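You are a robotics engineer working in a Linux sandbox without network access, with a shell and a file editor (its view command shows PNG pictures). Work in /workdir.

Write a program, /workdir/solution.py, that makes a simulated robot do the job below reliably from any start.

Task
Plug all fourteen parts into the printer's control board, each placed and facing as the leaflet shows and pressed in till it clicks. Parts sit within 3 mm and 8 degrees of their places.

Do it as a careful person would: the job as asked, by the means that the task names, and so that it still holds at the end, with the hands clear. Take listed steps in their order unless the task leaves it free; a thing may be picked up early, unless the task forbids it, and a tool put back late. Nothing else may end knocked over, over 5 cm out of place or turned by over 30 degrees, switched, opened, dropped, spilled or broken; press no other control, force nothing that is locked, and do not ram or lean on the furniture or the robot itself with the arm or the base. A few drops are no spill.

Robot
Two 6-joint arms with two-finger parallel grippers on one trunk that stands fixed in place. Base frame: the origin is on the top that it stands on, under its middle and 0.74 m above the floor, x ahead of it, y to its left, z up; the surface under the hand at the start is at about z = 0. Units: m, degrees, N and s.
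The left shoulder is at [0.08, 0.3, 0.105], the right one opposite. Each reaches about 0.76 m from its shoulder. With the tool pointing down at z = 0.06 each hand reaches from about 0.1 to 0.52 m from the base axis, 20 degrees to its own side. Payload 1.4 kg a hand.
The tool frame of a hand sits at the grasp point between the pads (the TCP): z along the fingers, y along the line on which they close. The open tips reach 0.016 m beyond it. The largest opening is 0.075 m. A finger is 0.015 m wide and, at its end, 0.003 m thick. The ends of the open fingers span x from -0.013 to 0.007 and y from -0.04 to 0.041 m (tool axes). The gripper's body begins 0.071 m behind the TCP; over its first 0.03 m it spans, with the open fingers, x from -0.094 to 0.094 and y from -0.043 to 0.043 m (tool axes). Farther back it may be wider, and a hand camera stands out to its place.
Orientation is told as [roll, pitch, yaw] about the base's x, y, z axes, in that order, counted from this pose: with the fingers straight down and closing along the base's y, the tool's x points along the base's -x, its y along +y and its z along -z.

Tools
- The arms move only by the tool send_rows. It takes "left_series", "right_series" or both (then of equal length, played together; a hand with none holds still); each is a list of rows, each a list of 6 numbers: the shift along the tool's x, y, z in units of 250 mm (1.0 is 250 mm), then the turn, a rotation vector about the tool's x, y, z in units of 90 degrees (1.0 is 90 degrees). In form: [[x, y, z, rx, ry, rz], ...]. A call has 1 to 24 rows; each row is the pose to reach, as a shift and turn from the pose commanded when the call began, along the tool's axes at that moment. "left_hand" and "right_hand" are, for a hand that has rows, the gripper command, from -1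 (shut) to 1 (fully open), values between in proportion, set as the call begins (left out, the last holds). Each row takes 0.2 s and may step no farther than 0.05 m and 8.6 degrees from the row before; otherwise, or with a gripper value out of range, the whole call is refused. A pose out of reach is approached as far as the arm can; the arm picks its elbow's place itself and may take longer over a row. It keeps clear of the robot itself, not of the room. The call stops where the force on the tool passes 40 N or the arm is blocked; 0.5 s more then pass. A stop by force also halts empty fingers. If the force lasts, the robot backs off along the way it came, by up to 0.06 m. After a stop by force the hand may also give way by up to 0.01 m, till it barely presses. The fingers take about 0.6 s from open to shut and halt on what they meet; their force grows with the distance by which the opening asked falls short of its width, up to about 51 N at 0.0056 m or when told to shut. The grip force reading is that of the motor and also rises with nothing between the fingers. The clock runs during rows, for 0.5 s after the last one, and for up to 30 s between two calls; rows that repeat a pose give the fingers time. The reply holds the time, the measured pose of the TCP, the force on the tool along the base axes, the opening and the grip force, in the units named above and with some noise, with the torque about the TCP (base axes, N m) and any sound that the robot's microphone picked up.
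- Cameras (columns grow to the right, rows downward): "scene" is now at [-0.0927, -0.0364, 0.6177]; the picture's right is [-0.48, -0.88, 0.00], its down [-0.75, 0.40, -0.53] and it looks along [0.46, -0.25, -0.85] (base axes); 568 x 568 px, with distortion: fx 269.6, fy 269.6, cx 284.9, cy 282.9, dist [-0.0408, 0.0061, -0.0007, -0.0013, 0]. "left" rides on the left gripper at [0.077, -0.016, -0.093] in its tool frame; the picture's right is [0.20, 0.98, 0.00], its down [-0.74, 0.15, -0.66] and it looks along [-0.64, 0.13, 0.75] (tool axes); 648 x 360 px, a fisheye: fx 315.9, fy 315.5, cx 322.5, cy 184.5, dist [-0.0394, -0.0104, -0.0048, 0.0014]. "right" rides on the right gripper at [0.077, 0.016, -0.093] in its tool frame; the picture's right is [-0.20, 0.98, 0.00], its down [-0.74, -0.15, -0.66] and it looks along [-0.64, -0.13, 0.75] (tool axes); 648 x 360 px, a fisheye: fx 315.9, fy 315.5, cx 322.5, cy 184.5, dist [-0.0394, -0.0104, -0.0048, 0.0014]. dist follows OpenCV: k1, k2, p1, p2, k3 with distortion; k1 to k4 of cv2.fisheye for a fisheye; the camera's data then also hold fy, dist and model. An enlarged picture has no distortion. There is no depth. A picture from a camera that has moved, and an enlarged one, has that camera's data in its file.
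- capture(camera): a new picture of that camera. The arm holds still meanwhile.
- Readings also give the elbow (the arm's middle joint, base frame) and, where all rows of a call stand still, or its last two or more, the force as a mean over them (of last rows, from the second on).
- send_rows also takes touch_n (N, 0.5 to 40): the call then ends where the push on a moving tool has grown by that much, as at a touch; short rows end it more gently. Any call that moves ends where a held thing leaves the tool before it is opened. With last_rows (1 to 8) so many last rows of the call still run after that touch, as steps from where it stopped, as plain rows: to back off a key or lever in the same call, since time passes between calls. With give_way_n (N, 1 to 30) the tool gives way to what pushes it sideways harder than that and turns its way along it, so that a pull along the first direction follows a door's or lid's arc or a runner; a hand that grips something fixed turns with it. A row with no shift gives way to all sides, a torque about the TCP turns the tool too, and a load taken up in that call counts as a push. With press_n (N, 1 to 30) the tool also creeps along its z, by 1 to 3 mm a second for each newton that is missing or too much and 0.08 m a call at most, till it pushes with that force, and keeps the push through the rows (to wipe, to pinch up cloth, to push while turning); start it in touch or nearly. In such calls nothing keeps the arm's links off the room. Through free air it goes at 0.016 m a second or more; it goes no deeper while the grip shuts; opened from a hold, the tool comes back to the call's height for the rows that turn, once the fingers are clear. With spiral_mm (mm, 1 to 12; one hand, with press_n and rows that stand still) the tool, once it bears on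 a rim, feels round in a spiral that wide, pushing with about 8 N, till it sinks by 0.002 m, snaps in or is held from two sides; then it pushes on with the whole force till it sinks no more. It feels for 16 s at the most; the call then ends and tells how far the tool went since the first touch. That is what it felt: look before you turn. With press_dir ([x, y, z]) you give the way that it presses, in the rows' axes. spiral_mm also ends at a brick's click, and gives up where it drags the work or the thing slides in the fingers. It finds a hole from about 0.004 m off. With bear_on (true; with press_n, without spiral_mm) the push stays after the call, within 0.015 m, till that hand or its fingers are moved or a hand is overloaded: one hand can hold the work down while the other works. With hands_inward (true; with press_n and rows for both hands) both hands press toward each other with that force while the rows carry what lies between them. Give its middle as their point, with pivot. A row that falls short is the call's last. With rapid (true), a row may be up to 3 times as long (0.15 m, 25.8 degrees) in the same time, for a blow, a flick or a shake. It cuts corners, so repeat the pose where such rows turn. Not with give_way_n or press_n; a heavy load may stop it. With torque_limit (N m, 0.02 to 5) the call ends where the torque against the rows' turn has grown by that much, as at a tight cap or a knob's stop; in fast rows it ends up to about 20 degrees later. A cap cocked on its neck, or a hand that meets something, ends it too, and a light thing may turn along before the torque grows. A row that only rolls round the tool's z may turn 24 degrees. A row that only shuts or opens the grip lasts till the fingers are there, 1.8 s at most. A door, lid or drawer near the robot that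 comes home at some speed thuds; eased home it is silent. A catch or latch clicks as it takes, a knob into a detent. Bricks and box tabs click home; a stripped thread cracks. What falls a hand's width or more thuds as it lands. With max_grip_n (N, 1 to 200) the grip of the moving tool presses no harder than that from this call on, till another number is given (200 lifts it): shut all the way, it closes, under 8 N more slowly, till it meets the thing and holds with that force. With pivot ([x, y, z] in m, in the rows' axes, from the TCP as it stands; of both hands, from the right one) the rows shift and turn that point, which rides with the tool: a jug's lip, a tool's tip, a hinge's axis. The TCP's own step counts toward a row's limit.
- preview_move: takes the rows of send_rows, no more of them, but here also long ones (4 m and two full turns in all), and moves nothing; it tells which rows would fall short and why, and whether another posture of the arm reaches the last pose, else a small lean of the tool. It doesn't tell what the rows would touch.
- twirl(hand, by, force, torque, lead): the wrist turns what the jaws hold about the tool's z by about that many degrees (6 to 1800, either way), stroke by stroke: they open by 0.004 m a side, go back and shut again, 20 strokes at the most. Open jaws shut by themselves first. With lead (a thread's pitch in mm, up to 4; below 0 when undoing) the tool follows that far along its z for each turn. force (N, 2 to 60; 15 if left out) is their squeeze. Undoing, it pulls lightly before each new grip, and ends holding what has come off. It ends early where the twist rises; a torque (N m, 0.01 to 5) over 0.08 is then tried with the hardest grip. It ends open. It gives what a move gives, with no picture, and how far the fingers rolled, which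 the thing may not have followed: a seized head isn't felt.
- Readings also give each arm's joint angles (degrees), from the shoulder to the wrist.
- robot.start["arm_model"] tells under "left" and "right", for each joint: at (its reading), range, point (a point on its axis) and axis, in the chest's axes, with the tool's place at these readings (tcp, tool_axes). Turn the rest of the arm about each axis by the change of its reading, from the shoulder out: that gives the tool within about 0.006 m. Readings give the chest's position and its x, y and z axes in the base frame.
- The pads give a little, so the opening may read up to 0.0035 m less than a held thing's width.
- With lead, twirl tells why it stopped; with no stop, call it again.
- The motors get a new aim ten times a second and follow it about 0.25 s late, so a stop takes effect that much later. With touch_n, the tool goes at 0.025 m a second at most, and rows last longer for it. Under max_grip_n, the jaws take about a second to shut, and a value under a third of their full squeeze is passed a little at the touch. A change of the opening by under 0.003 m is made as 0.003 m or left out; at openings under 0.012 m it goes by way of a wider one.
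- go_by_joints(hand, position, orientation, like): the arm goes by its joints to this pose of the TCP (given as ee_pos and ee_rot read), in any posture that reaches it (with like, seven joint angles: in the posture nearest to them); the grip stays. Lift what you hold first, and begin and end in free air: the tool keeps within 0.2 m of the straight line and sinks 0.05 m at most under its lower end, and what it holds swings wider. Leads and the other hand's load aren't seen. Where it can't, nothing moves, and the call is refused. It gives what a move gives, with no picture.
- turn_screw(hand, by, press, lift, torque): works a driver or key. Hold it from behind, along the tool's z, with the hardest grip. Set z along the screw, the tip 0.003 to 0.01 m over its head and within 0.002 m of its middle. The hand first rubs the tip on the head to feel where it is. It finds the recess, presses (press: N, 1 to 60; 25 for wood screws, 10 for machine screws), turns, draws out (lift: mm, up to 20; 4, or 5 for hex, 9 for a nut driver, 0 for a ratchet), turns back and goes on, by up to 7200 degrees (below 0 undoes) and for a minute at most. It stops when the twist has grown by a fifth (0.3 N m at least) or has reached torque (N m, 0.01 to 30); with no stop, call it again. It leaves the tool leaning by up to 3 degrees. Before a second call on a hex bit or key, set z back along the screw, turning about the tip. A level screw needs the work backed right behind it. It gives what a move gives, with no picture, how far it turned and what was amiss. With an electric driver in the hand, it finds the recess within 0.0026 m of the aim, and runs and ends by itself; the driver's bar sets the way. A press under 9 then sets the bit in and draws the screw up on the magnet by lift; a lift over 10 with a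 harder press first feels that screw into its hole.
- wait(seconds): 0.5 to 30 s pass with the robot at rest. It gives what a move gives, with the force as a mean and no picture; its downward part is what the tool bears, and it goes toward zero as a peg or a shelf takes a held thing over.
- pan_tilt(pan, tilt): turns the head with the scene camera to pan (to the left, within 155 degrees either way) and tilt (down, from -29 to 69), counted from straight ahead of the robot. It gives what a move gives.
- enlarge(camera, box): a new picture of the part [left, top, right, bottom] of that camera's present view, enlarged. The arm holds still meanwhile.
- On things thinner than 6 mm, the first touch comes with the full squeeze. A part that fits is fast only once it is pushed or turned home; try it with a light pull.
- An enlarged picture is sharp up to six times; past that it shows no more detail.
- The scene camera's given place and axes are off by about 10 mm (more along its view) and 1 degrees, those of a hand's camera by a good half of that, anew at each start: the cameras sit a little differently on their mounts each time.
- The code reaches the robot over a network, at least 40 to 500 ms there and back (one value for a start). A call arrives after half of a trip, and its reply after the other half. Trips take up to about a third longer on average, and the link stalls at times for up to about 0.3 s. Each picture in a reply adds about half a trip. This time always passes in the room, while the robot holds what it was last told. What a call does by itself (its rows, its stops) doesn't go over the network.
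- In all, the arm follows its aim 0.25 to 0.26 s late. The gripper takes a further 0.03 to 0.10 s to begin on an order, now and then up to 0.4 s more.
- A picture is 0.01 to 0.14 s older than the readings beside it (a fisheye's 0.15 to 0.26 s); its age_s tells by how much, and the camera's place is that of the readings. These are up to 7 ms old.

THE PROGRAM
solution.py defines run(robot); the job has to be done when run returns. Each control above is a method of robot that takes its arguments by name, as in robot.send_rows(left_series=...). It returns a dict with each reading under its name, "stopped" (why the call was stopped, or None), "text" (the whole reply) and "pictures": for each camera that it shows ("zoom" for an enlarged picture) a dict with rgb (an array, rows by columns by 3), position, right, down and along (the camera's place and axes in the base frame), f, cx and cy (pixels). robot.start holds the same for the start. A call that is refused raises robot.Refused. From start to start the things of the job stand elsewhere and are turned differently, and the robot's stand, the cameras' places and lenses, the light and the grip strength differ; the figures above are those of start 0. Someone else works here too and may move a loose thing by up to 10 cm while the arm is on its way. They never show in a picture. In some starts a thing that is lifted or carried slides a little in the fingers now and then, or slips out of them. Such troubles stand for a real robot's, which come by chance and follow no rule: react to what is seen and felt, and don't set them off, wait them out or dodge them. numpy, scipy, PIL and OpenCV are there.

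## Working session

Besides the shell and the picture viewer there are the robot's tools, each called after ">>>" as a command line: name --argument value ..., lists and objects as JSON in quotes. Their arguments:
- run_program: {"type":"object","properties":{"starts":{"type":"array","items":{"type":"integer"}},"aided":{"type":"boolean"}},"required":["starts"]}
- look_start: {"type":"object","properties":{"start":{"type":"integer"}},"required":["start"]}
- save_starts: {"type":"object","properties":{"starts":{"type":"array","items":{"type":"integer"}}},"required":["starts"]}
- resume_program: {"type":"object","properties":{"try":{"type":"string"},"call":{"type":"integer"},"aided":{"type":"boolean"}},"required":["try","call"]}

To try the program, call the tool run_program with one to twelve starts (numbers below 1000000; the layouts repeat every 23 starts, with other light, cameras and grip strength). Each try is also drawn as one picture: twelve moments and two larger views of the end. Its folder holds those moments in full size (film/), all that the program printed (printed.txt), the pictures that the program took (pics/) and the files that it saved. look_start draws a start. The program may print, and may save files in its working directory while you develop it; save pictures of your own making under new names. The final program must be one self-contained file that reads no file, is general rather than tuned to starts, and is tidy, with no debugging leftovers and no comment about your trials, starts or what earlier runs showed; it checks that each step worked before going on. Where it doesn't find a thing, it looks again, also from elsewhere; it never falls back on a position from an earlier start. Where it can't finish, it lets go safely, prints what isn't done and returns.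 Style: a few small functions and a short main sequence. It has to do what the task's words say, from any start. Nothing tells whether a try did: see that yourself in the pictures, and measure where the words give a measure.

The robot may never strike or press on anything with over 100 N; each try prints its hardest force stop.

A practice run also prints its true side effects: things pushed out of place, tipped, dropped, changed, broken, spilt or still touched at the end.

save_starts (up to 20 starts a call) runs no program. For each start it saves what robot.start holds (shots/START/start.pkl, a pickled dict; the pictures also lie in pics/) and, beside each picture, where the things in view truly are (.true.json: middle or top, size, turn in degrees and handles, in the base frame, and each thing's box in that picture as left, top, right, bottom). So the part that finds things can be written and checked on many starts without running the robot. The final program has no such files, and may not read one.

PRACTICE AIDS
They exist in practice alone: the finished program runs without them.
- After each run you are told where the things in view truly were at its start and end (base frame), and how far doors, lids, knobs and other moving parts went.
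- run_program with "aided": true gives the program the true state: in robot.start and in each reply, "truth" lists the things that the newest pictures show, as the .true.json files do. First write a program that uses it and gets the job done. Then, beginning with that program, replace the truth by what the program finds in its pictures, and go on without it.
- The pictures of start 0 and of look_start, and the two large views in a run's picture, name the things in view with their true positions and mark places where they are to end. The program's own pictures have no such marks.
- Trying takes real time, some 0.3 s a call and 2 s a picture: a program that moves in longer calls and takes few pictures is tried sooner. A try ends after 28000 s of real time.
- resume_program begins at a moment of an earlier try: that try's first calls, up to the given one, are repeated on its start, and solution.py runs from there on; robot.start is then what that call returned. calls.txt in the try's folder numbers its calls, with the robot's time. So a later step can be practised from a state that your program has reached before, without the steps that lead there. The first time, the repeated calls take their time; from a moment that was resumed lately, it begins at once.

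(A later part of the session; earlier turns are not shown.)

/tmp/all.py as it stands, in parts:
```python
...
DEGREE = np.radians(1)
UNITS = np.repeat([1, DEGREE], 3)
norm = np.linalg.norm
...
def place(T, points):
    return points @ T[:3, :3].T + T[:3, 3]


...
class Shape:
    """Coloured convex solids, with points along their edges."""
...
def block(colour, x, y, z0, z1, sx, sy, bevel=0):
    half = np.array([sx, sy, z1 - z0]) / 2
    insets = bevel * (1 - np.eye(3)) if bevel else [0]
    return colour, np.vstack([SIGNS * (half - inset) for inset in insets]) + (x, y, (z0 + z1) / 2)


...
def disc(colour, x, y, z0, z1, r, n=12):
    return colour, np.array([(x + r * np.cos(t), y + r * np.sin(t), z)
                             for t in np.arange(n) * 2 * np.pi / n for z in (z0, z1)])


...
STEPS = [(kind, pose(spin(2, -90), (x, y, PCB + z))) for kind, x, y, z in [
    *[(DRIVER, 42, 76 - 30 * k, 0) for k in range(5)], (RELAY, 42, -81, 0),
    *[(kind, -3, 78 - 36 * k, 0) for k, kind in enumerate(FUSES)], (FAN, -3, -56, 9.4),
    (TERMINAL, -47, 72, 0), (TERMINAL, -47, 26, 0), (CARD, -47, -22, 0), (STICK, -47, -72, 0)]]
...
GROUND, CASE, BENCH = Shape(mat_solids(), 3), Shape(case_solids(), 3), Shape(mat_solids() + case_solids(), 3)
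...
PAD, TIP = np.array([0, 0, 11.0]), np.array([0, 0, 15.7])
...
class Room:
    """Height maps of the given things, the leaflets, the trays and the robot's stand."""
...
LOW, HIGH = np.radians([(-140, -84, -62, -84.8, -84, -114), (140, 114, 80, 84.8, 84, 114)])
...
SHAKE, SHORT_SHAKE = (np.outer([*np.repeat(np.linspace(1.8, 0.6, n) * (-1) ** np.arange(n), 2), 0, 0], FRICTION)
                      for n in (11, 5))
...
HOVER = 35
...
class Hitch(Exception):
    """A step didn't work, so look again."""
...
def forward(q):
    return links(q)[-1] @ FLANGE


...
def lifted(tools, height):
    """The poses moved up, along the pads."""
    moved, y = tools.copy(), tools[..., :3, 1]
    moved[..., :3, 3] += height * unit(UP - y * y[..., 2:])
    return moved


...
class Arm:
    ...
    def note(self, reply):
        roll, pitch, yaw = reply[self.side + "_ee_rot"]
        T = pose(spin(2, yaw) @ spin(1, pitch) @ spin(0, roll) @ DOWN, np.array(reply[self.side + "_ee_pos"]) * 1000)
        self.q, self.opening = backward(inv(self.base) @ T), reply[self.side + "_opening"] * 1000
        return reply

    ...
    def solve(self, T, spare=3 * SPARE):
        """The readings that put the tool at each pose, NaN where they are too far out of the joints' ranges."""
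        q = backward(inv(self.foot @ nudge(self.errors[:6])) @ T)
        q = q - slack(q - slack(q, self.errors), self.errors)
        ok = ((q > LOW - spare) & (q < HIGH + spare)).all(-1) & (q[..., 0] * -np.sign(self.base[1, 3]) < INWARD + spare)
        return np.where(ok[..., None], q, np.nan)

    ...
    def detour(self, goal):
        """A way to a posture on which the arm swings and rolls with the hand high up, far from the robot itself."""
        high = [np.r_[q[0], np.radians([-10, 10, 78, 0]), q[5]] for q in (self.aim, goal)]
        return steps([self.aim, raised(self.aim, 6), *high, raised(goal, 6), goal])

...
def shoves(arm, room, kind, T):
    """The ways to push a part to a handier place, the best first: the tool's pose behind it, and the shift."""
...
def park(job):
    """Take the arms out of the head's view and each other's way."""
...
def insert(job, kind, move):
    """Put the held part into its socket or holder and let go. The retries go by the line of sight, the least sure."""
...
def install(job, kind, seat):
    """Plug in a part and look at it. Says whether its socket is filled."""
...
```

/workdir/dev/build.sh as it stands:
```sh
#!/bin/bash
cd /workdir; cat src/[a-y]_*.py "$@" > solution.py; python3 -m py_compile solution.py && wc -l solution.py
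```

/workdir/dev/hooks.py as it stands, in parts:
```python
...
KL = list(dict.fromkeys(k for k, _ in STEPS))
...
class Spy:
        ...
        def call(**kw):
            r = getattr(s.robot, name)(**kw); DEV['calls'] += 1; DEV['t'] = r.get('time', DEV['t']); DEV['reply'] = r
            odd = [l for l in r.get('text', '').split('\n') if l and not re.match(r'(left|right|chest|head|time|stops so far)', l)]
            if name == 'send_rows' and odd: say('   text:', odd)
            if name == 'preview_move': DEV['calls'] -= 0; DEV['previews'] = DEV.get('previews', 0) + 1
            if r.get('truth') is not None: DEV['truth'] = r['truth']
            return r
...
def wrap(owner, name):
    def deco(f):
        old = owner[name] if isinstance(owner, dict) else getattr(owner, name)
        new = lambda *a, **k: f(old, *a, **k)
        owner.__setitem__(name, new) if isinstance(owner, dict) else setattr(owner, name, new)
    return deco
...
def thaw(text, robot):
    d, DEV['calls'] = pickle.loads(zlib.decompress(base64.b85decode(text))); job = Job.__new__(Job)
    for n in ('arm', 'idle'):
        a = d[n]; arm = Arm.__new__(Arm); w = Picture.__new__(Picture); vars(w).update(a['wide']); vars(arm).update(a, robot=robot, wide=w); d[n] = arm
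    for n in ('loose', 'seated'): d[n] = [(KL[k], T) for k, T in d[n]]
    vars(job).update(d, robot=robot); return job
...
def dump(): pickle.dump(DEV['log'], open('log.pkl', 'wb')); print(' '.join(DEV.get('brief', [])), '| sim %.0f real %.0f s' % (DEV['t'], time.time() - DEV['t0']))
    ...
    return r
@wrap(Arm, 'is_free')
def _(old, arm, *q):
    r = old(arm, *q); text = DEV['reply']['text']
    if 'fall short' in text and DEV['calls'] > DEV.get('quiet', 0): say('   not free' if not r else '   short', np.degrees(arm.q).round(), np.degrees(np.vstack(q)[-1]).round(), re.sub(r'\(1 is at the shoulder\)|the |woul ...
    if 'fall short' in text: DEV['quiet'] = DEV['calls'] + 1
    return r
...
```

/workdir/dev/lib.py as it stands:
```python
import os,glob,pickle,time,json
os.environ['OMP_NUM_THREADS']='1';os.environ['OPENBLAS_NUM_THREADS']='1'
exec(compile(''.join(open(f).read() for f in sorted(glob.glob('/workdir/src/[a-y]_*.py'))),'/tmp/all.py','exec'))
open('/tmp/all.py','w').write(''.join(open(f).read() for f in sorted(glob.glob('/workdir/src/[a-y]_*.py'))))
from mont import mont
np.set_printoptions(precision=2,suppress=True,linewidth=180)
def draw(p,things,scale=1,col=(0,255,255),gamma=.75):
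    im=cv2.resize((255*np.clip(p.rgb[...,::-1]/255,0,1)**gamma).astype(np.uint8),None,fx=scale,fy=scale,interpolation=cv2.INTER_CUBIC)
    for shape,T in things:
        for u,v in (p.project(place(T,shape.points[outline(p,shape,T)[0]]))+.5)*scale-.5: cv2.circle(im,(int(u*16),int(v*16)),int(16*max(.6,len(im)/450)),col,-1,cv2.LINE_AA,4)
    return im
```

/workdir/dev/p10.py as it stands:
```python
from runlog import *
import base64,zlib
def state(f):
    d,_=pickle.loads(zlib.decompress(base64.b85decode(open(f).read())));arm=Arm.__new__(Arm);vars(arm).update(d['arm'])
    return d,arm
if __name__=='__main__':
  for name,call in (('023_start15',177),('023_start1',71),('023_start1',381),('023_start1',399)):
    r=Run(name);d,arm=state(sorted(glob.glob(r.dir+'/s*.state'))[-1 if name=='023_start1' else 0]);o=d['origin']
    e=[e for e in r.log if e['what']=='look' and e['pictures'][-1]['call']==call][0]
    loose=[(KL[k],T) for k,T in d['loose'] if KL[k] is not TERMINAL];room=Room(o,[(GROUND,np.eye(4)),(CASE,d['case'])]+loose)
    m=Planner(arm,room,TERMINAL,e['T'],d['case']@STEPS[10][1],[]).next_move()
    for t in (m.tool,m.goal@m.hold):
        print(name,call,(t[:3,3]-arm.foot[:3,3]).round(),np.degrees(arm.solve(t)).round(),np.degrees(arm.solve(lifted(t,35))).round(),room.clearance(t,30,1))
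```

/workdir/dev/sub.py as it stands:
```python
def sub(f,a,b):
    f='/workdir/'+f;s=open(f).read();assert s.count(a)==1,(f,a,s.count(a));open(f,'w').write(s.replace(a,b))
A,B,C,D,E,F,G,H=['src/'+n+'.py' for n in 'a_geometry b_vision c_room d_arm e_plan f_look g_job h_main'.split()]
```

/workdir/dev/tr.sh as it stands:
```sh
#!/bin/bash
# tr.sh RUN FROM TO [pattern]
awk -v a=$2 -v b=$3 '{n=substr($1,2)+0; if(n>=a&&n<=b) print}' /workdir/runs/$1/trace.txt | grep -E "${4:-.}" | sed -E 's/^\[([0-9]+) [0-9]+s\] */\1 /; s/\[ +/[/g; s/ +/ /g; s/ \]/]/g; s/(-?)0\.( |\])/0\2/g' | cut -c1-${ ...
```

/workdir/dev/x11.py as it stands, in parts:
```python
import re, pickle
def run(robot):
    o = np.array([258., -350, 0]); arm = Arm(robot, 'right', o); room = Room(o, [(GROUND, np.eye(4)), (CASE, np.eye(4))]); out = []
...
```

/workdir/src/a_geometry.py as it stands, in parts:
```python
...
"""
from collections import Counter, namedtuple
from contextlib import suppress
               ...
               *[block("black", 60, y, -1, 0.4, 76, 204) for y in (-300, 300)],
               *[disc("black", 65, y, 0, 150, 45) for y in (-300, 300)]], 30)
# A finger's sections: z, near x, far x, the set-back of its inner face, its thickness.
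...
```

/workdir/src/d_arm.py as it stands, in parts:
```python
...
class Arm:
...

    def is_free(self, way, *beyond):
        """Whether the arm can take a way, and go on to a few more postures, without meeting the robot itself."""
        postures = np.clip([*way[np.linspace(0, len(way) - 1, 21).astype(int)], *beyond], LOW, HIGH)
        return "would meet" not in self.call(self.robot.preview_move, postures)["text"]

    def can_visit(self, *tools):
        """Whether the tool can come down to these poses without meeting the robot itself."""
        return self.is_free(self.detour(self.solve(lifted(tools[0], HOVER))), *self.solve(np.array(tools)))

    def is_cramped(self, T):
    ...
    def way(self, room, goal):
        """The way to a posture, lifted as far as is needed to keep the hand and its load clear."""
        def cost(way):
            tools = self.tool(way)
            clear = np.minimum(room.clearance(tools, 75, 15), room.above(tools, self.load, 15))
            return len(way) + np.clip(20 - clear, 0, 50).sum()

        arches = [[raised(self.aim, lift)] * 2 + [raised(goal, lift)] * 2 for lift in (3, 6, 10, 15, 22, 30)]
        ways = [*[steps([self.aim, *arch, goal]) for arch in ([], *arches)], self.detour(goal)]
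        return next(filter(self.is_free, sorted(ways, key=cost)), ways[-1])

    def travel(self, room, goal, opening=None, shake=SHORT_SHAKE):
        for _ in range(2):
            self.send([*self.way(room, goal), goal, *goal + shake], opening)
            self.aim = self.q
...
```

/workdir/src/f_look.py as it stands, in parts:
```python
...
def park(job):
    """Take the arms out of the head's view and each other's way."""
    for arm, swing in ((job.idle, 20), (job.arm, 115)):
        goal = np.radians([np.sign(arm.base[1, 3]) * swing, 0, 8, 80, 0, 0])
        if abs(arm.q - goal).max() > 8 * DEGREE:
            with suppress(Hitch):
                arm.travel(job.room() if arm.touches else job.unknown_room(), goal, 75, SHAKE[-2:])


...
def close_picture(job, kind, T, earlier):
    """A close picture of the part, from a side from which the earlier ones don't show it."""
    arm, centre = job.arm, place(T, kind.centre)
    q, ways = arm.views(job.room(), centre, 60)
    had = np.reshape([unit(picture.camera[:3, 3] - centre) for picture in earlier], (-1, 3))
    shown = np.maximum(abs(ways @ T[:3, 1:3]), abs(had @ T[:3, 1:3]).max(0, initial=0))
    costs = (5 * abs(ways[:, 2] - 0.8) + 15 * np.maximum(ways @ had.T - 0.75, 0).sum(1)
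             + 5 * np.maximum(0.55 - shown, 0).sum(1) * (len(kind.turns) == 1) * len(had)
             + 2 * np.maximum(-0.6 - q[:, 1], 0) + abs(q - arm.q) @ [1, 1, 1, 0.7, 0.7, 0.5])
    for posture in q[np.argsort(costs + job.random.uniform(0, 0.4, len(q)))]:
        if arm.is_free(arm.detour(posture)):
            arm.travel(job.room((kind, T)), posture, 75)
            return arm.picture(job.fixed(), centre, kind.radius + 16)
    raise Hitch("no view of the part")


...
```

```bash
cd /workdir; for s in 1 3 15; do echo "--- $s"; W=250 dev/tr.sh 028_start$s 0 400 | grep -E "not free|short|shove|HITCH|travel|calib|touched" | head -9; done; cat > /tmp/q.py <<'EOF'
import sys; sys.path.insert(0,'/workdir/dev')
from p10 import *
for name in ('028_start1','028_start3','028_start15'):
    d,arm=state(sorted(glob.glob(f'/workdir/runs/{name}/s*.state'),key=len)[-1]);o=d['origin']
    loose=[(KL[k],T) for k,T in d['loose']];i=np.argmin([norm(T[:3,3]-arm.foot[:3,3]) for k,T in loose]);k,T=loose.pop(i)
    room=Room(o,[(GROUND,np.eye(4)),(CASE,d['case'])]+loose);w=shoves(arm,room,k,T)
    print(name,o,place(T,k.centre)+o,T[2,:3],len(w),arm.errors/np.r_[UNITS,[DEGREE]*12,UNITS])
    for t,way in w[:3]: q=arm.solve(t);print(np.degrees(q).round(),place(t,TIP)+o,place(arm.base@forward(q),TIP),way[:2,3])
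EOF
cd dev; python3 /tmp/q.py
```

```text
--- 1
38 calibrated right 11 rms [0.2, 0.45, 0.4, 0.07, 0.16, 0.1] origin [246.6 -349.9 0] mount [-2.7 -1.7 6.1 -0.2 -0.4 0.2]
53 touched [array([-0.2, 0])] rms [0.2, 0.45, 0.4, 0.07, 0.17, 0.1] mount [-2.7 -1.7 6.2 -0.2 -0.4 0.2]
60 not free [-114. 1. 7. 79. 0 1.] [71. 15. 35. 75. 18. -71.] : row 22, 23 (row 22: arm meet robot's body; short by 0.025 m and 0.0 degrees; no clear posture reaches last pose from here)
147 HITCH the fingers can't get at the part
224 HITCH the part isn't there
284 not free [-115. 0 8. 80 0 1.] [79. 15. 35. 76. 13. -77.] : row 21, 22, 23 (row 21: arm meet robot's body; short by 0.006 m and 1.0 degrees; no clear posture reaches last pose from here)
364 HITCH the fingers can't get at the part
373 not free [-115. 0 8. 80 0 1.] [79. 15. 35. 76. 13. -77.] : row 21, 22, 23 (row 21: arm meet robot's body; short by 0.006 m and 1.0 degrees; no clear posture reaches last pose from here)
--- 3
41 calibrated right 11 rms [0.12, 0.39, 0.42, 0.09, 0.13, 0.1] origin [251.6 -152.1 0] mount [-2.3 4.9 3.9 0.3 -0.6 -0.1]
58 touched [array([-1.1, -0.1])] rms [0.14, 0.41, 0.41, 0.09, 0.12, 0.1] mount [-2.3 4.9 4.6 0.3 -0.5 -0.1]
76 not free [44. -8. 39. 80 1. 89.] [64. 6. 39. 73. 15. -72.] : row 22 (row 22: arm meet robot's body; short by 0.017 m and 0.0 degrees; no clear posture reaches last pose from here)
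78 not free [44. -8. 39. 80 1. 89.] [42. 4. 43. 74. 3. 89.] : row 22 (row 22: arm meet robot's body; short by 0.018 m and 0.0 degrees; no clear posture reaches last pose from here)
167 not free [-115. 1. 9. 80 0 -1.] [60 7. 34. 63. 15. -47.] : row 21, 22, 23 (row 21: arm meet robot's body; short by 0.005 m and 1.0 degrees; another posture of arm reaches last pose)
178 HITCH the fingers can't get at the part
187 not free [-115. 1. 9. 80 0 -1.] [60 7. 34. 63. 15. -47.] : row 21, 22, 23 (row 21: arm meet robot's body; short by 0.005 m and 1.0 degrees; another posture of arm reaches last pose)
198 HITCH the fingers can't get at the part
207 not free [-115. 1. 9. 80 0 -1.] [60 7. 34. 63. 15. -47.] : row 21, 22, 23 (row 21: arm meet robot's body; short by 0.005 m and 1.0 degrees; another posture of arm reaches last pose)
--- 15
24 not free [29. -9. 29. 74. -22. -16.] [59. -43. 57. 71. -35. -68.] : row 21 (row 21: arm meet robot's body; short by 0.001 m and 3.0 degrees; no clear posture reaches last pose from here; it does w
34 not free [59. -43. 52. 76. -35. -68.] [59. -43. 57. 71. -35. -68.] : row 1, 2, 3, 4, 5, 6, 7, 8, 9, 10, 11, 12, 13, 14, 15, 16, 17, 18, 19, 20, 21 (row 1: arm meet robot's body; short by 0.022 m an
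43 HITCH the arm fell short
43 travel [29. -9. 29. 74. -22. -16.] to [59. -43. 57. 71. -35. -68.] got [59. -43. 52. 75. -35. -68.]
53 calibrated right 10 rms [0.28, 0.45, 0.26, 0.1, 0.18, 0.07] origin [249.7 -347.2 0] mount [-0.5 9. -7. 0.2 -0.1 -0.2]
68 touched [array([0.6, 0])] rms [0.28, 0.46, 0.25, 0.11, 0.16, 0.07] mount [-0.5 9. -7.5 0.2 -0.1 -0.2]
75 shove terminal block [-145.5 119.7 14.5] by [25. 43.3 0] q [75. 2. 50 72. -19. 67.]
80 not free [76. 3. 37. 82. -18. 68.] [78. 3. 42. 81. -17. 69.] : row 1, 2, 3, 4, 5, 6, 7, 8, 9, 10, 11, 12, 13, 14, 15, 16, 17, 18, 19, 20, 21 (row 1: arm meet robot's body; short by 0.025 m an
89 HITCH the arm fell short
028_start1 [ 246.6  -349.94    0.  ] [ 100.31 -245.29   11.51] [0.41 0.9  0.16] 88 [-0.02  0.01  0.03  0.03 -0.61  0.12  0.22  0.09  0.94  1.91 -0.47  1.69  0.   -0.03 -0.17  0.81  0.25  0.16 -2.71 -1.67  6.19 -0.23 -0.37  0.17]
[ 55.   2.  51.  75.   7. -84.] [ 106.76 -269.38    8.18] [ 111.61 -260.77    6.  ] [-23.29  86.93]
[ 66.   1.  52.  75.   5. -87.] [ 106.76 -269.38    8.18] [ 109.84 -260.1     6.02] [-23.29  86.93]
[ 52.   7.  49.  73.   8. -69.] [ 106.76 -269.38    9.08] [ 112.2  -261.51    6.49] [-23.29  86.93]
028_start3 [ 251.57 -152.1     0.  ] [ 137.52 -254.24    8.11] [ 0.04  0.99 -0.14] 12 [-0.45  0.03  1.11  0.16 -1.05  0.    0.   -0.13  0.76  0.46 -0.28 -0.75  0.    0.14 -0.05  0.64  0.82  0.06 -2.29  4.9   4.6   0.33 -0.55 -0.14]
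[ 32. -14.  55.  69.   6. -73.] [ 137.52 -277.37    4.93] [ 141.09 -274.15    6.81] [  0. 140.]
[ 21. -17.  55.  71.  12. -87.] [ 137.52 -277.37    5.87] [ 141.64 -274.79    7.98] [  0. 140.]
[ 42.  -9.  54.  68.   1. -61.] [ 137.52 -277.37    5.87] [ 140.48 -273.76    7.45] [  0. 140.]
028_start15 [ 249.72 -347.16   -0.  ] [ 104.25 -227.5    14.52] [0.77 0.46 0.44] 232 [ 0.09 -0.07 -0.45  0.   -1.02  0.04  0.07  0.56  1.24  0.43  1.22 -1.18  0.    0.02 -0.1   0.75  0.39 -0.01 -0.54  9.01 -7.52  0.24 -0.07 -0.21]
[ 40.   4.  49.  74.  15. -69.] [  97.82 -251.47    9.06] [ 105.34 -249.83    9.07] [23.29 86.93]
[12.  2. 52. 76. -3. 89.] [  97.82 -251.47    9.06] [ 106.17 -253.65    7.45] [23.29 86.93]
[ 75.   2.  50.  72. -19.  67.] [  92.6  -247.67    9.06] [  98.6  -240.57    8.57] [25.  43.3]
```

```bash
cd /workdir/dev; grep -c "   short" ../runs/028*/trace.txt; grep -h "travel twice" ../runs/028*/trace.txt ../runs/026*/trace.txt | head; cat > /tmp/ed.py <<'EOF'
import sys; sys.path.insert(0,'/workdir/dev')
from sub import *
sub(D,'''    def is_free(self, way, *beyond):
        """Whether the arm can take a way, and go on to a few more postures, without meeting the robot itself."""
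        postures = np.clip([*way[np.linspace(0, len(way) - 1, 21).astype(int)], *beyond], LOW, HIGH)
        return "would meet" not in self.call(self.robot.preview_move, postures)["text"]

    def can_visit(self, *tools):
        """Whether the tool can come down to these poses without meeting the robot itself."""
        return self.is_free(self.detour(self.solve(lifted(tools[0], HOVER))), *self.solve(np.array(tools)))
''','''    def last_bar(self, way, *beyond):
        """How far along a way, with postures beyond it, the robot itself would last stand in the way; 0 for nowhere."""
        postures = np.clip([*way[np.linspace(0, len(way) - 1, 21).astype(int)], *beyond], LOW, HIGH)
        text = self.call(self.robot.preview_move, postures)["text"]
        barred = re.search(r"(\\d+) \\(row \\d+: the arm would meet", text)
        return int(barred[1]) / 21 if barred else 0

    def is_free(self, *postures):
        """Whether the arm can come to the first posture, and go on through the others."""
        return self.last_bar(self.detour(postures[0]), *postures[1:]) < 0.5

    def can_visit(self, *tools):
        return self.is_free(*self.solve(np.array([lifted(tools[0], HOVER), *tools])))
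''')
sub(D,'''        return next(filter(self.is_free, sorted(ways, key=cost)), ways[-1])

    def travel(self, room, goal, opening=None, shake=SHORT_SHAKE):
        for _ in range(2):
''','''        for way in sorted(ways, key=cost):
            if self.last_bar(way) < (0.9 if way is ways[-1] else 0.1):
                return way
        raise Hitch("the robot itself is in the way")

    def travel(self, room, goal, opening=None, shake=SHORT_SHAKE):
        """Go to a posture, and shake the joints free of friction there."""
        for _ in range(2):
''')
sub(F,"arm.is_free(arm.detour(posture))","arm.is_free(posture)")
sub(F,"goal, 75, SHAKE[-2:])","goal, 75, SHAKE)")
sub(A,"from collections","import re\nfrom collections")
sub('dev/hooks.py',"@wrap(Arm, 'is_free')","@wrap(Arm, 'last_bar')")
sub('dev/hooks.py',"'   not free' if not r else","'   not free' if r else")
EOF
python3 /tmp/ed.py; cat > x12.py <<'EOF'
def run(robot):
    job = thaw(STATE, Spy(robot)); arm = job.arm; arm.note(robot.start)
    try:
        for kind, seat in STEPS[10 + len(job.seated):12]: install(job, kind, seat)
        park(job)
    finally: dump()
EOF
cat > res.sh <<'EOF'
#!/bin/bash
# res.sh RUN CALL xN.py
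cd /workdir; echo "STATE = r'''$(cat runs/$1/s$2.state)'''" > /tmp/state.py; dev/build.sh dev/hooks.py /tmp/state.py dev/$3
EOF
chmod +x res.sh; ls ../runs/028*/*.state; cat > /tmp/q.py <<'EOF'
import sys; sys.path.insert(0,'/workdir/dev')
from p10 import *
import lib
for r in (45,38,30):
  lib.STAND=Shape([disc("black", 0, 0, 0, 20, 55), disc("black", 0, 0, 0, 700, 30),*[block("black", 60, y, -1, 0.4, 76, 204) for y in (-300, 300)],*[disc("black", 65, y, 0, 150, r) for y in (-300, 300)]], 30)
  for name in ('028_start1','028_start3','028_start15'):
    d,arm=state(sorted(glob.glob(f'/workdir/runs/{name}/s*.state'),key=len)[-1]);o=d['origin']
    loose=[(KL[k],T) for k,T in d['loose']];i=np.argmin([norm(T[:3,3]-arm.foot[:3,3]) for k,T in loose]);k,T=loose.pop(i)
    room=Room(o,[(GROUND,np.eye(4)),(CASE,d['case'])]+loose);w=shoves(arm,room,k,T)
    print(r,name,len(w),Counter(tuple(way[:2,3].round().astype(int).tolist()) for t,way in w))
EOF
python3 /tmp/q.py
```

```text
../runs/028_start1/trace.txt:0
../runs/028_start15/trace.txt:0
../runs/028_start3/trace.txt:0
../runs/028_start6/trace.txt:0
../runs/028_start1/s277.state
../runs/028_start1/s53.state
../runs/028_start15/s193.state
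../runs/028_start15/s68.state
../runs/028_start3/s159.state
../runs/028_start3/s58.state
../runs/028_start6/s339.state
../runs/028_start6/s54.state
45 028_start1 88 Counter({(-43, 25): 14, (-48, 13): 12, (35, -35): 11, (-35, 35): 11, (-25, 43): 9, (-78, 45): 6, (-87, 23): 5, (-23, 87): 4, (-13, 48): 4, (-45, 78): 4, (-64, 64): 4, (-121, 70): 2, (-135, 36): 2})
45 028_start3 12 Counter({(0, 50): 5, (0, 90): 4, (0, 140): 3})
45 028_start15 232 Counter({(-48, 13): 24, (-43, 25): 23, (-35, 35): 22, (-25, 43): 14, (25, -43): 14, (-50, 0): 14, (-48, -13): 13, (-13, 48): 11, (13, -48): 11, (-78, 45): 10, (-87, 23): 10, (0, 50): 8, (23, -87): 8, (-90, 0): 8, (-45, 78): 7, (-23, 87): 6, (-64, 64): 6, (13, 48): 5, (-87, -23): 5, (0, 90): 4, (-36, 135): 3, (23, 87): 2, (25, 43): 1, (0, 140): 1, (-135, 36): 1, (-140, 0): 1})
38 028_start1 153 Counter({(35, -35): 14, (-35, 35): 14, (-43, 25): 14, (-50, 0): 14, (-48, 13): 13, (-25, 43): 10, (25, -43): 10, (0, 90): 7, (0, 50): 7, (-23, 87): 7, (-13, 48): 7, (-64, 64): 6, (-78, 45): 6, (0, 140): 5, (-45, 78): 5, (-87, 23): 5, (-90, 0): 3, (-36, 135): 2, (-121, 70): 2, (-135, 36): 2})
38 028_start3 61 Counter({(0, 50): 15, (0, -50): 15, (0, 90): 12, (0, 140): 10, (0, -140): 4, (0, -90): 4, (-13, 48): 1})
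38 028_start15 348 Counter({(-43, 25): 39, (-48, 13): 32, (-35, 35): 31, (-50, 0): 27, (-25, 43): 24, (25, -43): 22, (-78, 45): 16, (-45, 78): 14, (-13, 48): 13, (-64, 64): 13, (13, -48): 13, (-48, -13): 13, (-87, 23): 12, (-90, 0): 11, (0, 50): 10, (23, -87): 10, (-23, 87): 7, (0, 90): 5, (13, 48): 5, (-87, -23): 5, (-140, 0): 5, (-36, 135): 4, (-121, 70): 4, (-135, 36): 4, (25, 43): 3, (23, 87): 2, (0, 140): 2, (-99, 99): 1, (-135, -36): 1})
30 028_start1 220 Counter({(-43, 25): 21, (-48, 13): 21, (35, -35): 14, (-35, 35): 14, (-50, 0): 14, (-25, 43): 10, (25, -43): 10, (-78, 45): 10, (-87, 23): 10, (-23, 87): 9, (-13, 48): 9, (13, -48): 9, (23, -87): 8, (0, 90): 7, (0, 50): 7, (-45, 78): 6, (-64, 64): 6, (-90, 0): 6, (0, 140): 5, (23, 87): 5, (13, 48): 5, (35, 35): 4, (-36, 135): 3, (-135, 36): 3, (-121, 70): 2, (25, 43): 1, (-70, 121): 1})
30 028_start3 70 Counter({(0, 50): 16, (0, -50): 16, (0, 90): 13, (0, 140): 11, (0, -90): 9, (0, -140): 4, (-13, 48): 1})
30 028_start15 579 Counter({(-35, 35): 45, (-43, 25): 45, (-48, 13): 44, (-25, 43): 42, (25, -43): 42, (-50, 0): 35, (-13, 48): 31, (13, -48): 30, (-48, -13): 27, (-45, 78): 25, (-78, 45): 21, (-23, 87): 20, (-64, 64): 20, (-87, 23): 20, (-43, -25): 17, (-90, 0): 17, (23, -87): 12, (0, 50): 11, (0, -50): 11, (25, 43): 8, (13, 48): 8, (-36, 135): 7, (-87, -23): 7, (-121, 70): 6, (-140, 0): 6, (0, 90): 5, (-135, 36): 5, (23, 87): 4, (-99, 99): 3, (0, 140): 2, (-70, 121): 2, (-135, -36): 1})
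```

```bash
cd /workdir; python3 - <<'EOF'
import sys; sys.path.insert(0,'/workdir/dev')
from sub import *
sub(A,'disc("black", 65, y, 0, 150, 45)','disc("black", 62, y, 0, 150, 36)')
EOF
W=170 dev/tr.sh 028_start6 30 600 | grep -v -E "not free|case \[|gather|fingers (3|2)" | sed -E 's/ turn \[.*//; s/ rested.*//; s/plan .s right//' | head -90
```

```text
39 calibrated right 11 rms [0.32, 0.74, 0.32, 0.19, 0.17, 0.12] origin [269.8 -341.4 0] mount [8.6 0.1 -0.2 -0.5 -0.3 0.2]
54 touched [array([-0.1, 0])] rms [0.32, 0.73, 0.32, 0.19, 0.17, 0.12] mount [8.6 0.1 -0.2 -0.5 -0.3 0.2]
54 ===== terminal block 1
73 shove terminal block [-112.2 -10.3 10.9] by [0 -140 0] q [3. 7. 44. 77. -27. 72.]
82 shoved, miss [1.1 -2.1 0.2]
91 HITCH the part isn't there
91 look terminal block odds -1174 per -3.3 at [-103. -160.2 -0.2] moved [9.2 -9.9 -11.1] up [-0.72, -0.54, 0.42] turned 166
106 HITCH the part isn't there
106 look terminal block odds -1204 per -3.2 at [-102.7 -148.8 15.1] moved [9.5 1.6 4.2] up [-0.81, 0.5, 0.29] turned 150
116 look terminal block odds 792 per 1.6 at [-125.1 209.7 7.1] moved [-1.1 -0.8 -6.6] up [0.0, 1.0, -0.0] turned 166
122  LAY x lean 0 0 pad [0 -1.1 9.3] width 22.0 open 36.0 to [-142.6 309. 7.1] q [50 -12. 51. 55. -2. 74.]
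128 fingers 0 -> 21.2 miss [0.6 0.8 0.9] shift [-0.1 0.3 0.5] F [0.7, 1.3, 0.6]
145 look terminal block odds 1096 per 2.3 at [-147.1 297.6 7.1] moved [-2.1 -2.4 0] up [-0.0, 1.0, -0.0] turned 0
152  LAY x lean 5 5 pad [0 -1.1 9.4] width 22.0 open 36.0 to [-142.6 309. 7.1] q [76. 17. 21. 60 -2. -2.]
158 fingers 0 -> 21.0 miss [-0.8 -0.1 1.1] shift [-0.2 0.2 0.1] F [0.8, -0.2, 0.4]
174 look terminal block odds 1149 per 2.4 at [-146.1 298.2 7.1] moved [-1.1 -1.8 0] up [0.0, 1.0, -0.0] turned 3
181  LAY z lean 15 15 pad [-3.2 -0.3 9.3] width 18.6 open 32.6 to [-60.3 288.1 15.1] q [58. 8. 35. 53. 12. 73.]
188 fingers 0 -> 18.0 miss [0.4 -0.2 1.2] shift [-0.2 0 0.1] F [0.3, 0.8, 0.5]
205 look terminal block odds 1193 per 2.5 at [-67.7 279.1 15.1] moved [-2.7 -0.9 0] up [-0.0, 1.0, -0.0] turned 0
207  UP x lean 45 40 pad [0 0.6 10] width 22.0 open 36.0 to [-45.3 260.3 8.5] q [59. -25. 67. 6. -2. -3.]
213 fingers 0 -> 21.2 miss [0.2 -0.4 2.5] shift [1.6 3.7 2.1] F [1.3, 1.9, 2.6]
230 look terminal block odds 895 per 2.0 at [-47.5 262.6 17.3] moved [-2.8 2.9 -0.5] up [-0.0, 0.0, 1.0] turned 6
231  PLUG y lean 0 0 pad [-3. -0.1 16.3] width 14.2 open 28.2 to [-46.2 71.9 23.5] q [52. 13. 21. 59. -2. 7.]
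237 fingers 0 -> 13.0 miss [0.3 0.5 -0.2] shift [-0.1 0.3 0] F [0.2, 0.6, 0.0]
242 in hand [1.1 -0.6 1. -1.2 -1.8 1.2] odds 393 per 1.0
247 settled in 4 [0.3 0.9 0.7]
248 dip miss [-0.1 1.2 -0.3]
250 wiggle 2.5 [-0.1 0.8 5.4] -> [-0.4 0.5 5.2]
251 wiggle 3.5 [-0.4 0.5 5.2] -> [-0.4 0.3 5.2]
252 wiggle 4.5 [-0.4 0.3 5.2] -> [14.1 -6.5 -0.8]
256 in hand [1.6 -0.5 0.6 -1.4 -1. 1.3] odds 399 per 1.0
261 settled in 4 [-0.3 -0.5 1.2]
262 dip miss [-1. -0.1 0]
264 wiggle 2.5 [-0.9 -0.3 5.4] -> [-0.9 -0.6 5.2]
265 wiggle 3.5 [-0.9 -0.6 5.2] -> [-0.1 -0.6 5.7]
266 wiggle 4.5 [-0.1 -0.6 5.7] -> [1.2 0.7 5.3]
273 press held z [5.3 5.3 4.8 3.5 2. 1.9 1.8 5.5] xy [1.2 0.7] [-2. 0.4] F 32 open 13.0 clicks 0 None
276 in hand [0.7 -0.3 0.9 -1. -1.8 0.5] odds 282 per 0.7
279 settled in 2 [0 0.2 0.4]
280 dip miss [-0.5 0.1 -0.1]
282 wiggle 2.5 [-0.3 0.4 5.3] -> [-0.3 0.2 5.]
283 wiggle 3.5 [-0.3 0.2 5.] -> [0.7 0.2 5.3]
284 wiggle 4.5 [0.7 0.2 5.3] -> [1.7 4.2 5.5]
287 HITCH the part doesn't go in
310 look terminal block odds 907 per 1.9 at [-46.1 260.5 17.3] moved [1.3 -2.1 0] up [-0.0, 0.0, 1.0] turned 0
311  PLUG x lean 5 5 pad [0 -2.4 17.5] width 22.0 open 36.0 to [-46.2 72. 23.5] q [64. 8. 27. 59. -7. -71.]
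317 fingers 0 -> 20.8 miss [-0.2 -0.8 0.3] shift [0 0.2 -0.1] F [1.0, 0.9, -0.1]
322 in hand [-1.9 -0.3 -2. -0.5 1.9 -0.6] odds 653 per 1.4
327 settled in 4 [1.8 2.2 1.8]
328 dip miss [0.4 0.9 -1.5]
332 text: ['heard: snap']
333 press held z [2.1 2. 1.5 0.1 0.9] xy [-0.1 0.8] [1.3 0.2] F 17 open 20.8 clicks 1 None
339 shows terminal block True [784. 484. 324. 730]
339 ===== terminal block 2
366 look terminal block odds 739 per 1.9 at [-132.7 -75.9 5.] moved [-3.1 -2.3 -9.2] up [0.8, 0.6, 0.04] turned 174
419 plan 26s right UP y lean 27 45 pad [11.6 -0.1 13.7] width 14.2 open 32.4 to [-65.6 -219.9 9.7] q [-42. 5. 40 77. 1. -96.]
425 fingers 0 -> 0.0 miss [-1.2 2.2 0.2] shift [-0.2 -2. 1.9] F [0.0, -0.1, 0.1]
427 HITCH the fingers didn't get the part
443 look terminal block odds 1124 per 2.2 at [-143.7 -73.8 7.1] moved [-11. 2.1 2.] up [-0.0, 1.0, -0.0] turned 65
482 plan 23s right LAY x lean 25 15 pad [0 6.5 8.] width 22.0 open 44.5 to [-56.9 -215.3 15.1] q [-71. 7. 40 68. 9. -18.]
488 fingers 0 -> 21.2 miss [-0.2 0 1.5] shift [0.2 2. 1.9] F [-0.3, -0.8, 1.7]
504 look terminal block odds 1163 per 2.3 at [-65.5 -218.3 15.1] moved [-0.5 1.7 0] up [0.0, 1.0, -0.0] turned 0
508  UP x lean 40 45 pad [0 0.7 9.9] width 22.0 open 36.0 to [-145.1 -239.6 0.5] q [-87. 31. 17. 67. 32. 54.]
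514 fingers 0 -> 21.2 miss [0 -0.9 3.] shift [0.2 -0.4 0.2] F [1.6, 0.3, 2.0]
532 look terminal block odds 982 per 2.0 at [-146.5 -241.2 12.6] moved [-1.6 -0.7 2.8] up [-0.05, 0.06, 1.0] turned 4
533  PLUG y lean 0 0 pad [-3. -0.1 16.3] width 14.2 open 29.2 to [-46.2 26. 23.5] q [-69. 9. 28. 57. -3. -85.]
539 fingers 0 -> 12.8 miss [-0.5 0.1 -0.3] shift [0.3 0 0.1] F [0.5, -1.6, 0.1]
544 in hand [-0.3 -0.3 -0.8 0.2 1. 0] odds 437 per 1.2
549 settled in 4 [-1.3 0.2 -0.3]
550 dip miss [0.2 -0.2 2.6]
552 wiggle 2.5 [0.1 -0.3 8.5] -> [-0.6 -0.4 7.4]
553 wiggle 3.5 [-0.6 -0.4 7.4] -> [-0.5 -0.4 7.2]
554 wiggle 4.5 [-0.5 -0.4 7.2] -> [-0.1 -0.3 7.4]
561 press held z [7.4 6.8 7. 5.8 4.3 3.9 3.5 6.7] xy [-0.1 -0.3] [-2.9 1.9] F 33 open 13.0 clicks 0 None
564 in hand [-0.3 -0.2 -1.2 0.1 -2.2 0] odds 348 per 0.9
569 settled in 4 [-0.6 -0.2 0.2]
570 dip miss [-0.8 0.5 -2.7]
575 text: ['heard: snap']
576 press held z [2.8 2.3 1.9 1.6 0.1 1.4] xy [-0.2 0.8] [-2. 0.1] F 22 open 12.8 clicks 1 None
582 shows terminal block True [844. 595. 632. 795.]
```

```bash
cd /workdir; cat > /tmp/q.py <<'EOF'
import glob,re,collections,numpy as np
for f in sorted(sum((glob.glob(f'/workdir/runs/{r}*/trace.txt') for r in ('021','025')),[])):
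    s='';first=False
    for l in open(f):
        m=re.search(r'===== (.*) \d+$',l)
        if m: kind=m[1].split()[-1]
        m=re.search(r'plan \d+s \w+ (\w+) (\w) lean',l)
        if m: first=m[1]=='PLUG';ax=m[2];n=0
        m=re.search(r'in hand \[(.*?)\]',l)
        if m and first:
            v=[float(x) for x in m[1].split()];n+=1
            s+=(f' {kind[0:2]}{ax}' if n==1 else '/')+f'{0.6*v[0]+0.8*v[2]:+.1f}'
    if s: print(f.split('/')[-2][1:].replace('_start','/'),s)
EOF
python3 /tmp/q.py
```

```text
21/1  drx-2.7 drx-2.7 drx-1.1 drx-1.3 drx-0.8 rex-0.5 fuy-1.4 fuy-2.3 fuy-0.5 fax-0.3 bly-1.2 cay+0.1 stx+0.9
21/10  drx-2.1 drx-1.3 drx-1.3 drx-2.5 drx-1.5 rex-1.4 fuy-0.0 fuy+1.0 fux-2.8/-2.3 fax+0.5 blx-0.6 blx-0.2 cay+1.0 stx-0.2
21/11  drx-0.8 drx-1.6 drx-0.3 drx-1.3 drx-1.7/-1.0/-0.9 dry-0.1/-0.2 rex+0.3 fuy-0.4 fuy+0.1 fux-0.4 fax+1.0 bly-0.7 blx+0.2 cay-0.5 stx+0.3
21/15  drx-1.3 drx-0.7 drx-1.6 drx+0.0 drx-0.2 rex-0.1 fuy+1.1 fuy-0.2 fuy+0.6 fax-0.7 bly-2.1 cay-0.8 stx-0.3
21/16  drx-0.1 drx-1.2 drx-2.1
21/3  drx-1.1 drx-0.2 drx+0.1 drx-0.4 drx-0.5 rex+1.2 fuy-0.8 fuy-1.5 fuy-1.6 fax+0.3 bly-0.8 cay-0.9 sty-1.3
25/1  drx-0.8 dry+0.6 drx-1.0 dry+0.2 dry+0.4 rex-0.6 fuy-0.6 fuy-0.2 fuy-0.9 fax-0.9 cay+0.5 stx+0.2
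25/12  drx-0.6 drx-0.8 drx+0.7 drx-1.7 drx-1.2 rey-0.6 fux+0.7 fuy-0.6 fuy-0.2 fax-1.4 bly-1.6/-1.5/-1.5 bly-1.2/-1.2 cay-0.7 stx-0.2
25/14  drx-4.9 drx-0.2 drx-0.1 drx+1.2 drx-1.1 rex+0.2 fuy-0.7 fux+0.9 fuy-0.8 fax-0.4 bly-1.5 bly-1.3 cay-0.4 stx+0.1
25/15  dry-0.3 drx+0.1 drx-1.8 drx-1.6 drx-2.6 rex-0.6 fuy-0.4 fuy+0.9 fuy+0.1 fax-0.9 cay-0.1 stx-0.7
25/16  drx+1.0 drx+1.2/+1.2/+1.1 dry+0.1 drx-0.7 drx+0.1 rex-0.8 fux-0.2/-0.4 fux-2.4 fuy-0.9 fax-0.3 blx+2.0 bly+0.4/+0.2 cay+1.0 stx-0.3
25/6  drx-2.5 drx-1.0 drx+0.3 drx-0.8 drx-1.1 rex-1.1 fuy-1.9 fuy-0.1 fuy-0.5 fax-1.0 bly-1.7 cay+0.4 stx-1.2/-1.3
25/8  dry-0.6 drx-0.2 drx-0.4 drx-0.7 drx-1.2 rex+0.0 rey+1.3 fuy-0.2 fuy+0.2 fux+0.8 fax-0.2 bly-0.4 bly-2.2/+1.0 cay+0.1 stx+1.0
```

```bash
cd /workdir; ls; wc -l src/*.py; cat dev/build.sh; cat dev/x9.py
```

```text
__pycache__
dev
old
pics
runs
shots
solution.py
src
start0
  323 src/a_geometry.py
  254 src/b_vision.py
   66 src/c_room.py
  282 src/d_arm.py
  218 src/e_plan.py
  236 src/f_look.py
  165 src/g_job.py
   86 src/h_main.py
 1630 total
#!/bin/bash
cd /workdir; cat src/[a-y]_*.py "$@" > solution.py; python3 -m py_compile solution.py && wc -l solution.py
def run(robot):
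    job = Job(Spy(robot))
    try:
        calibrate(job); survey(job); touch_down(job)
        for kind, seat in STEPS[10:12]: install(job, kind, seat)
        park(job)
    finally: dump()
```

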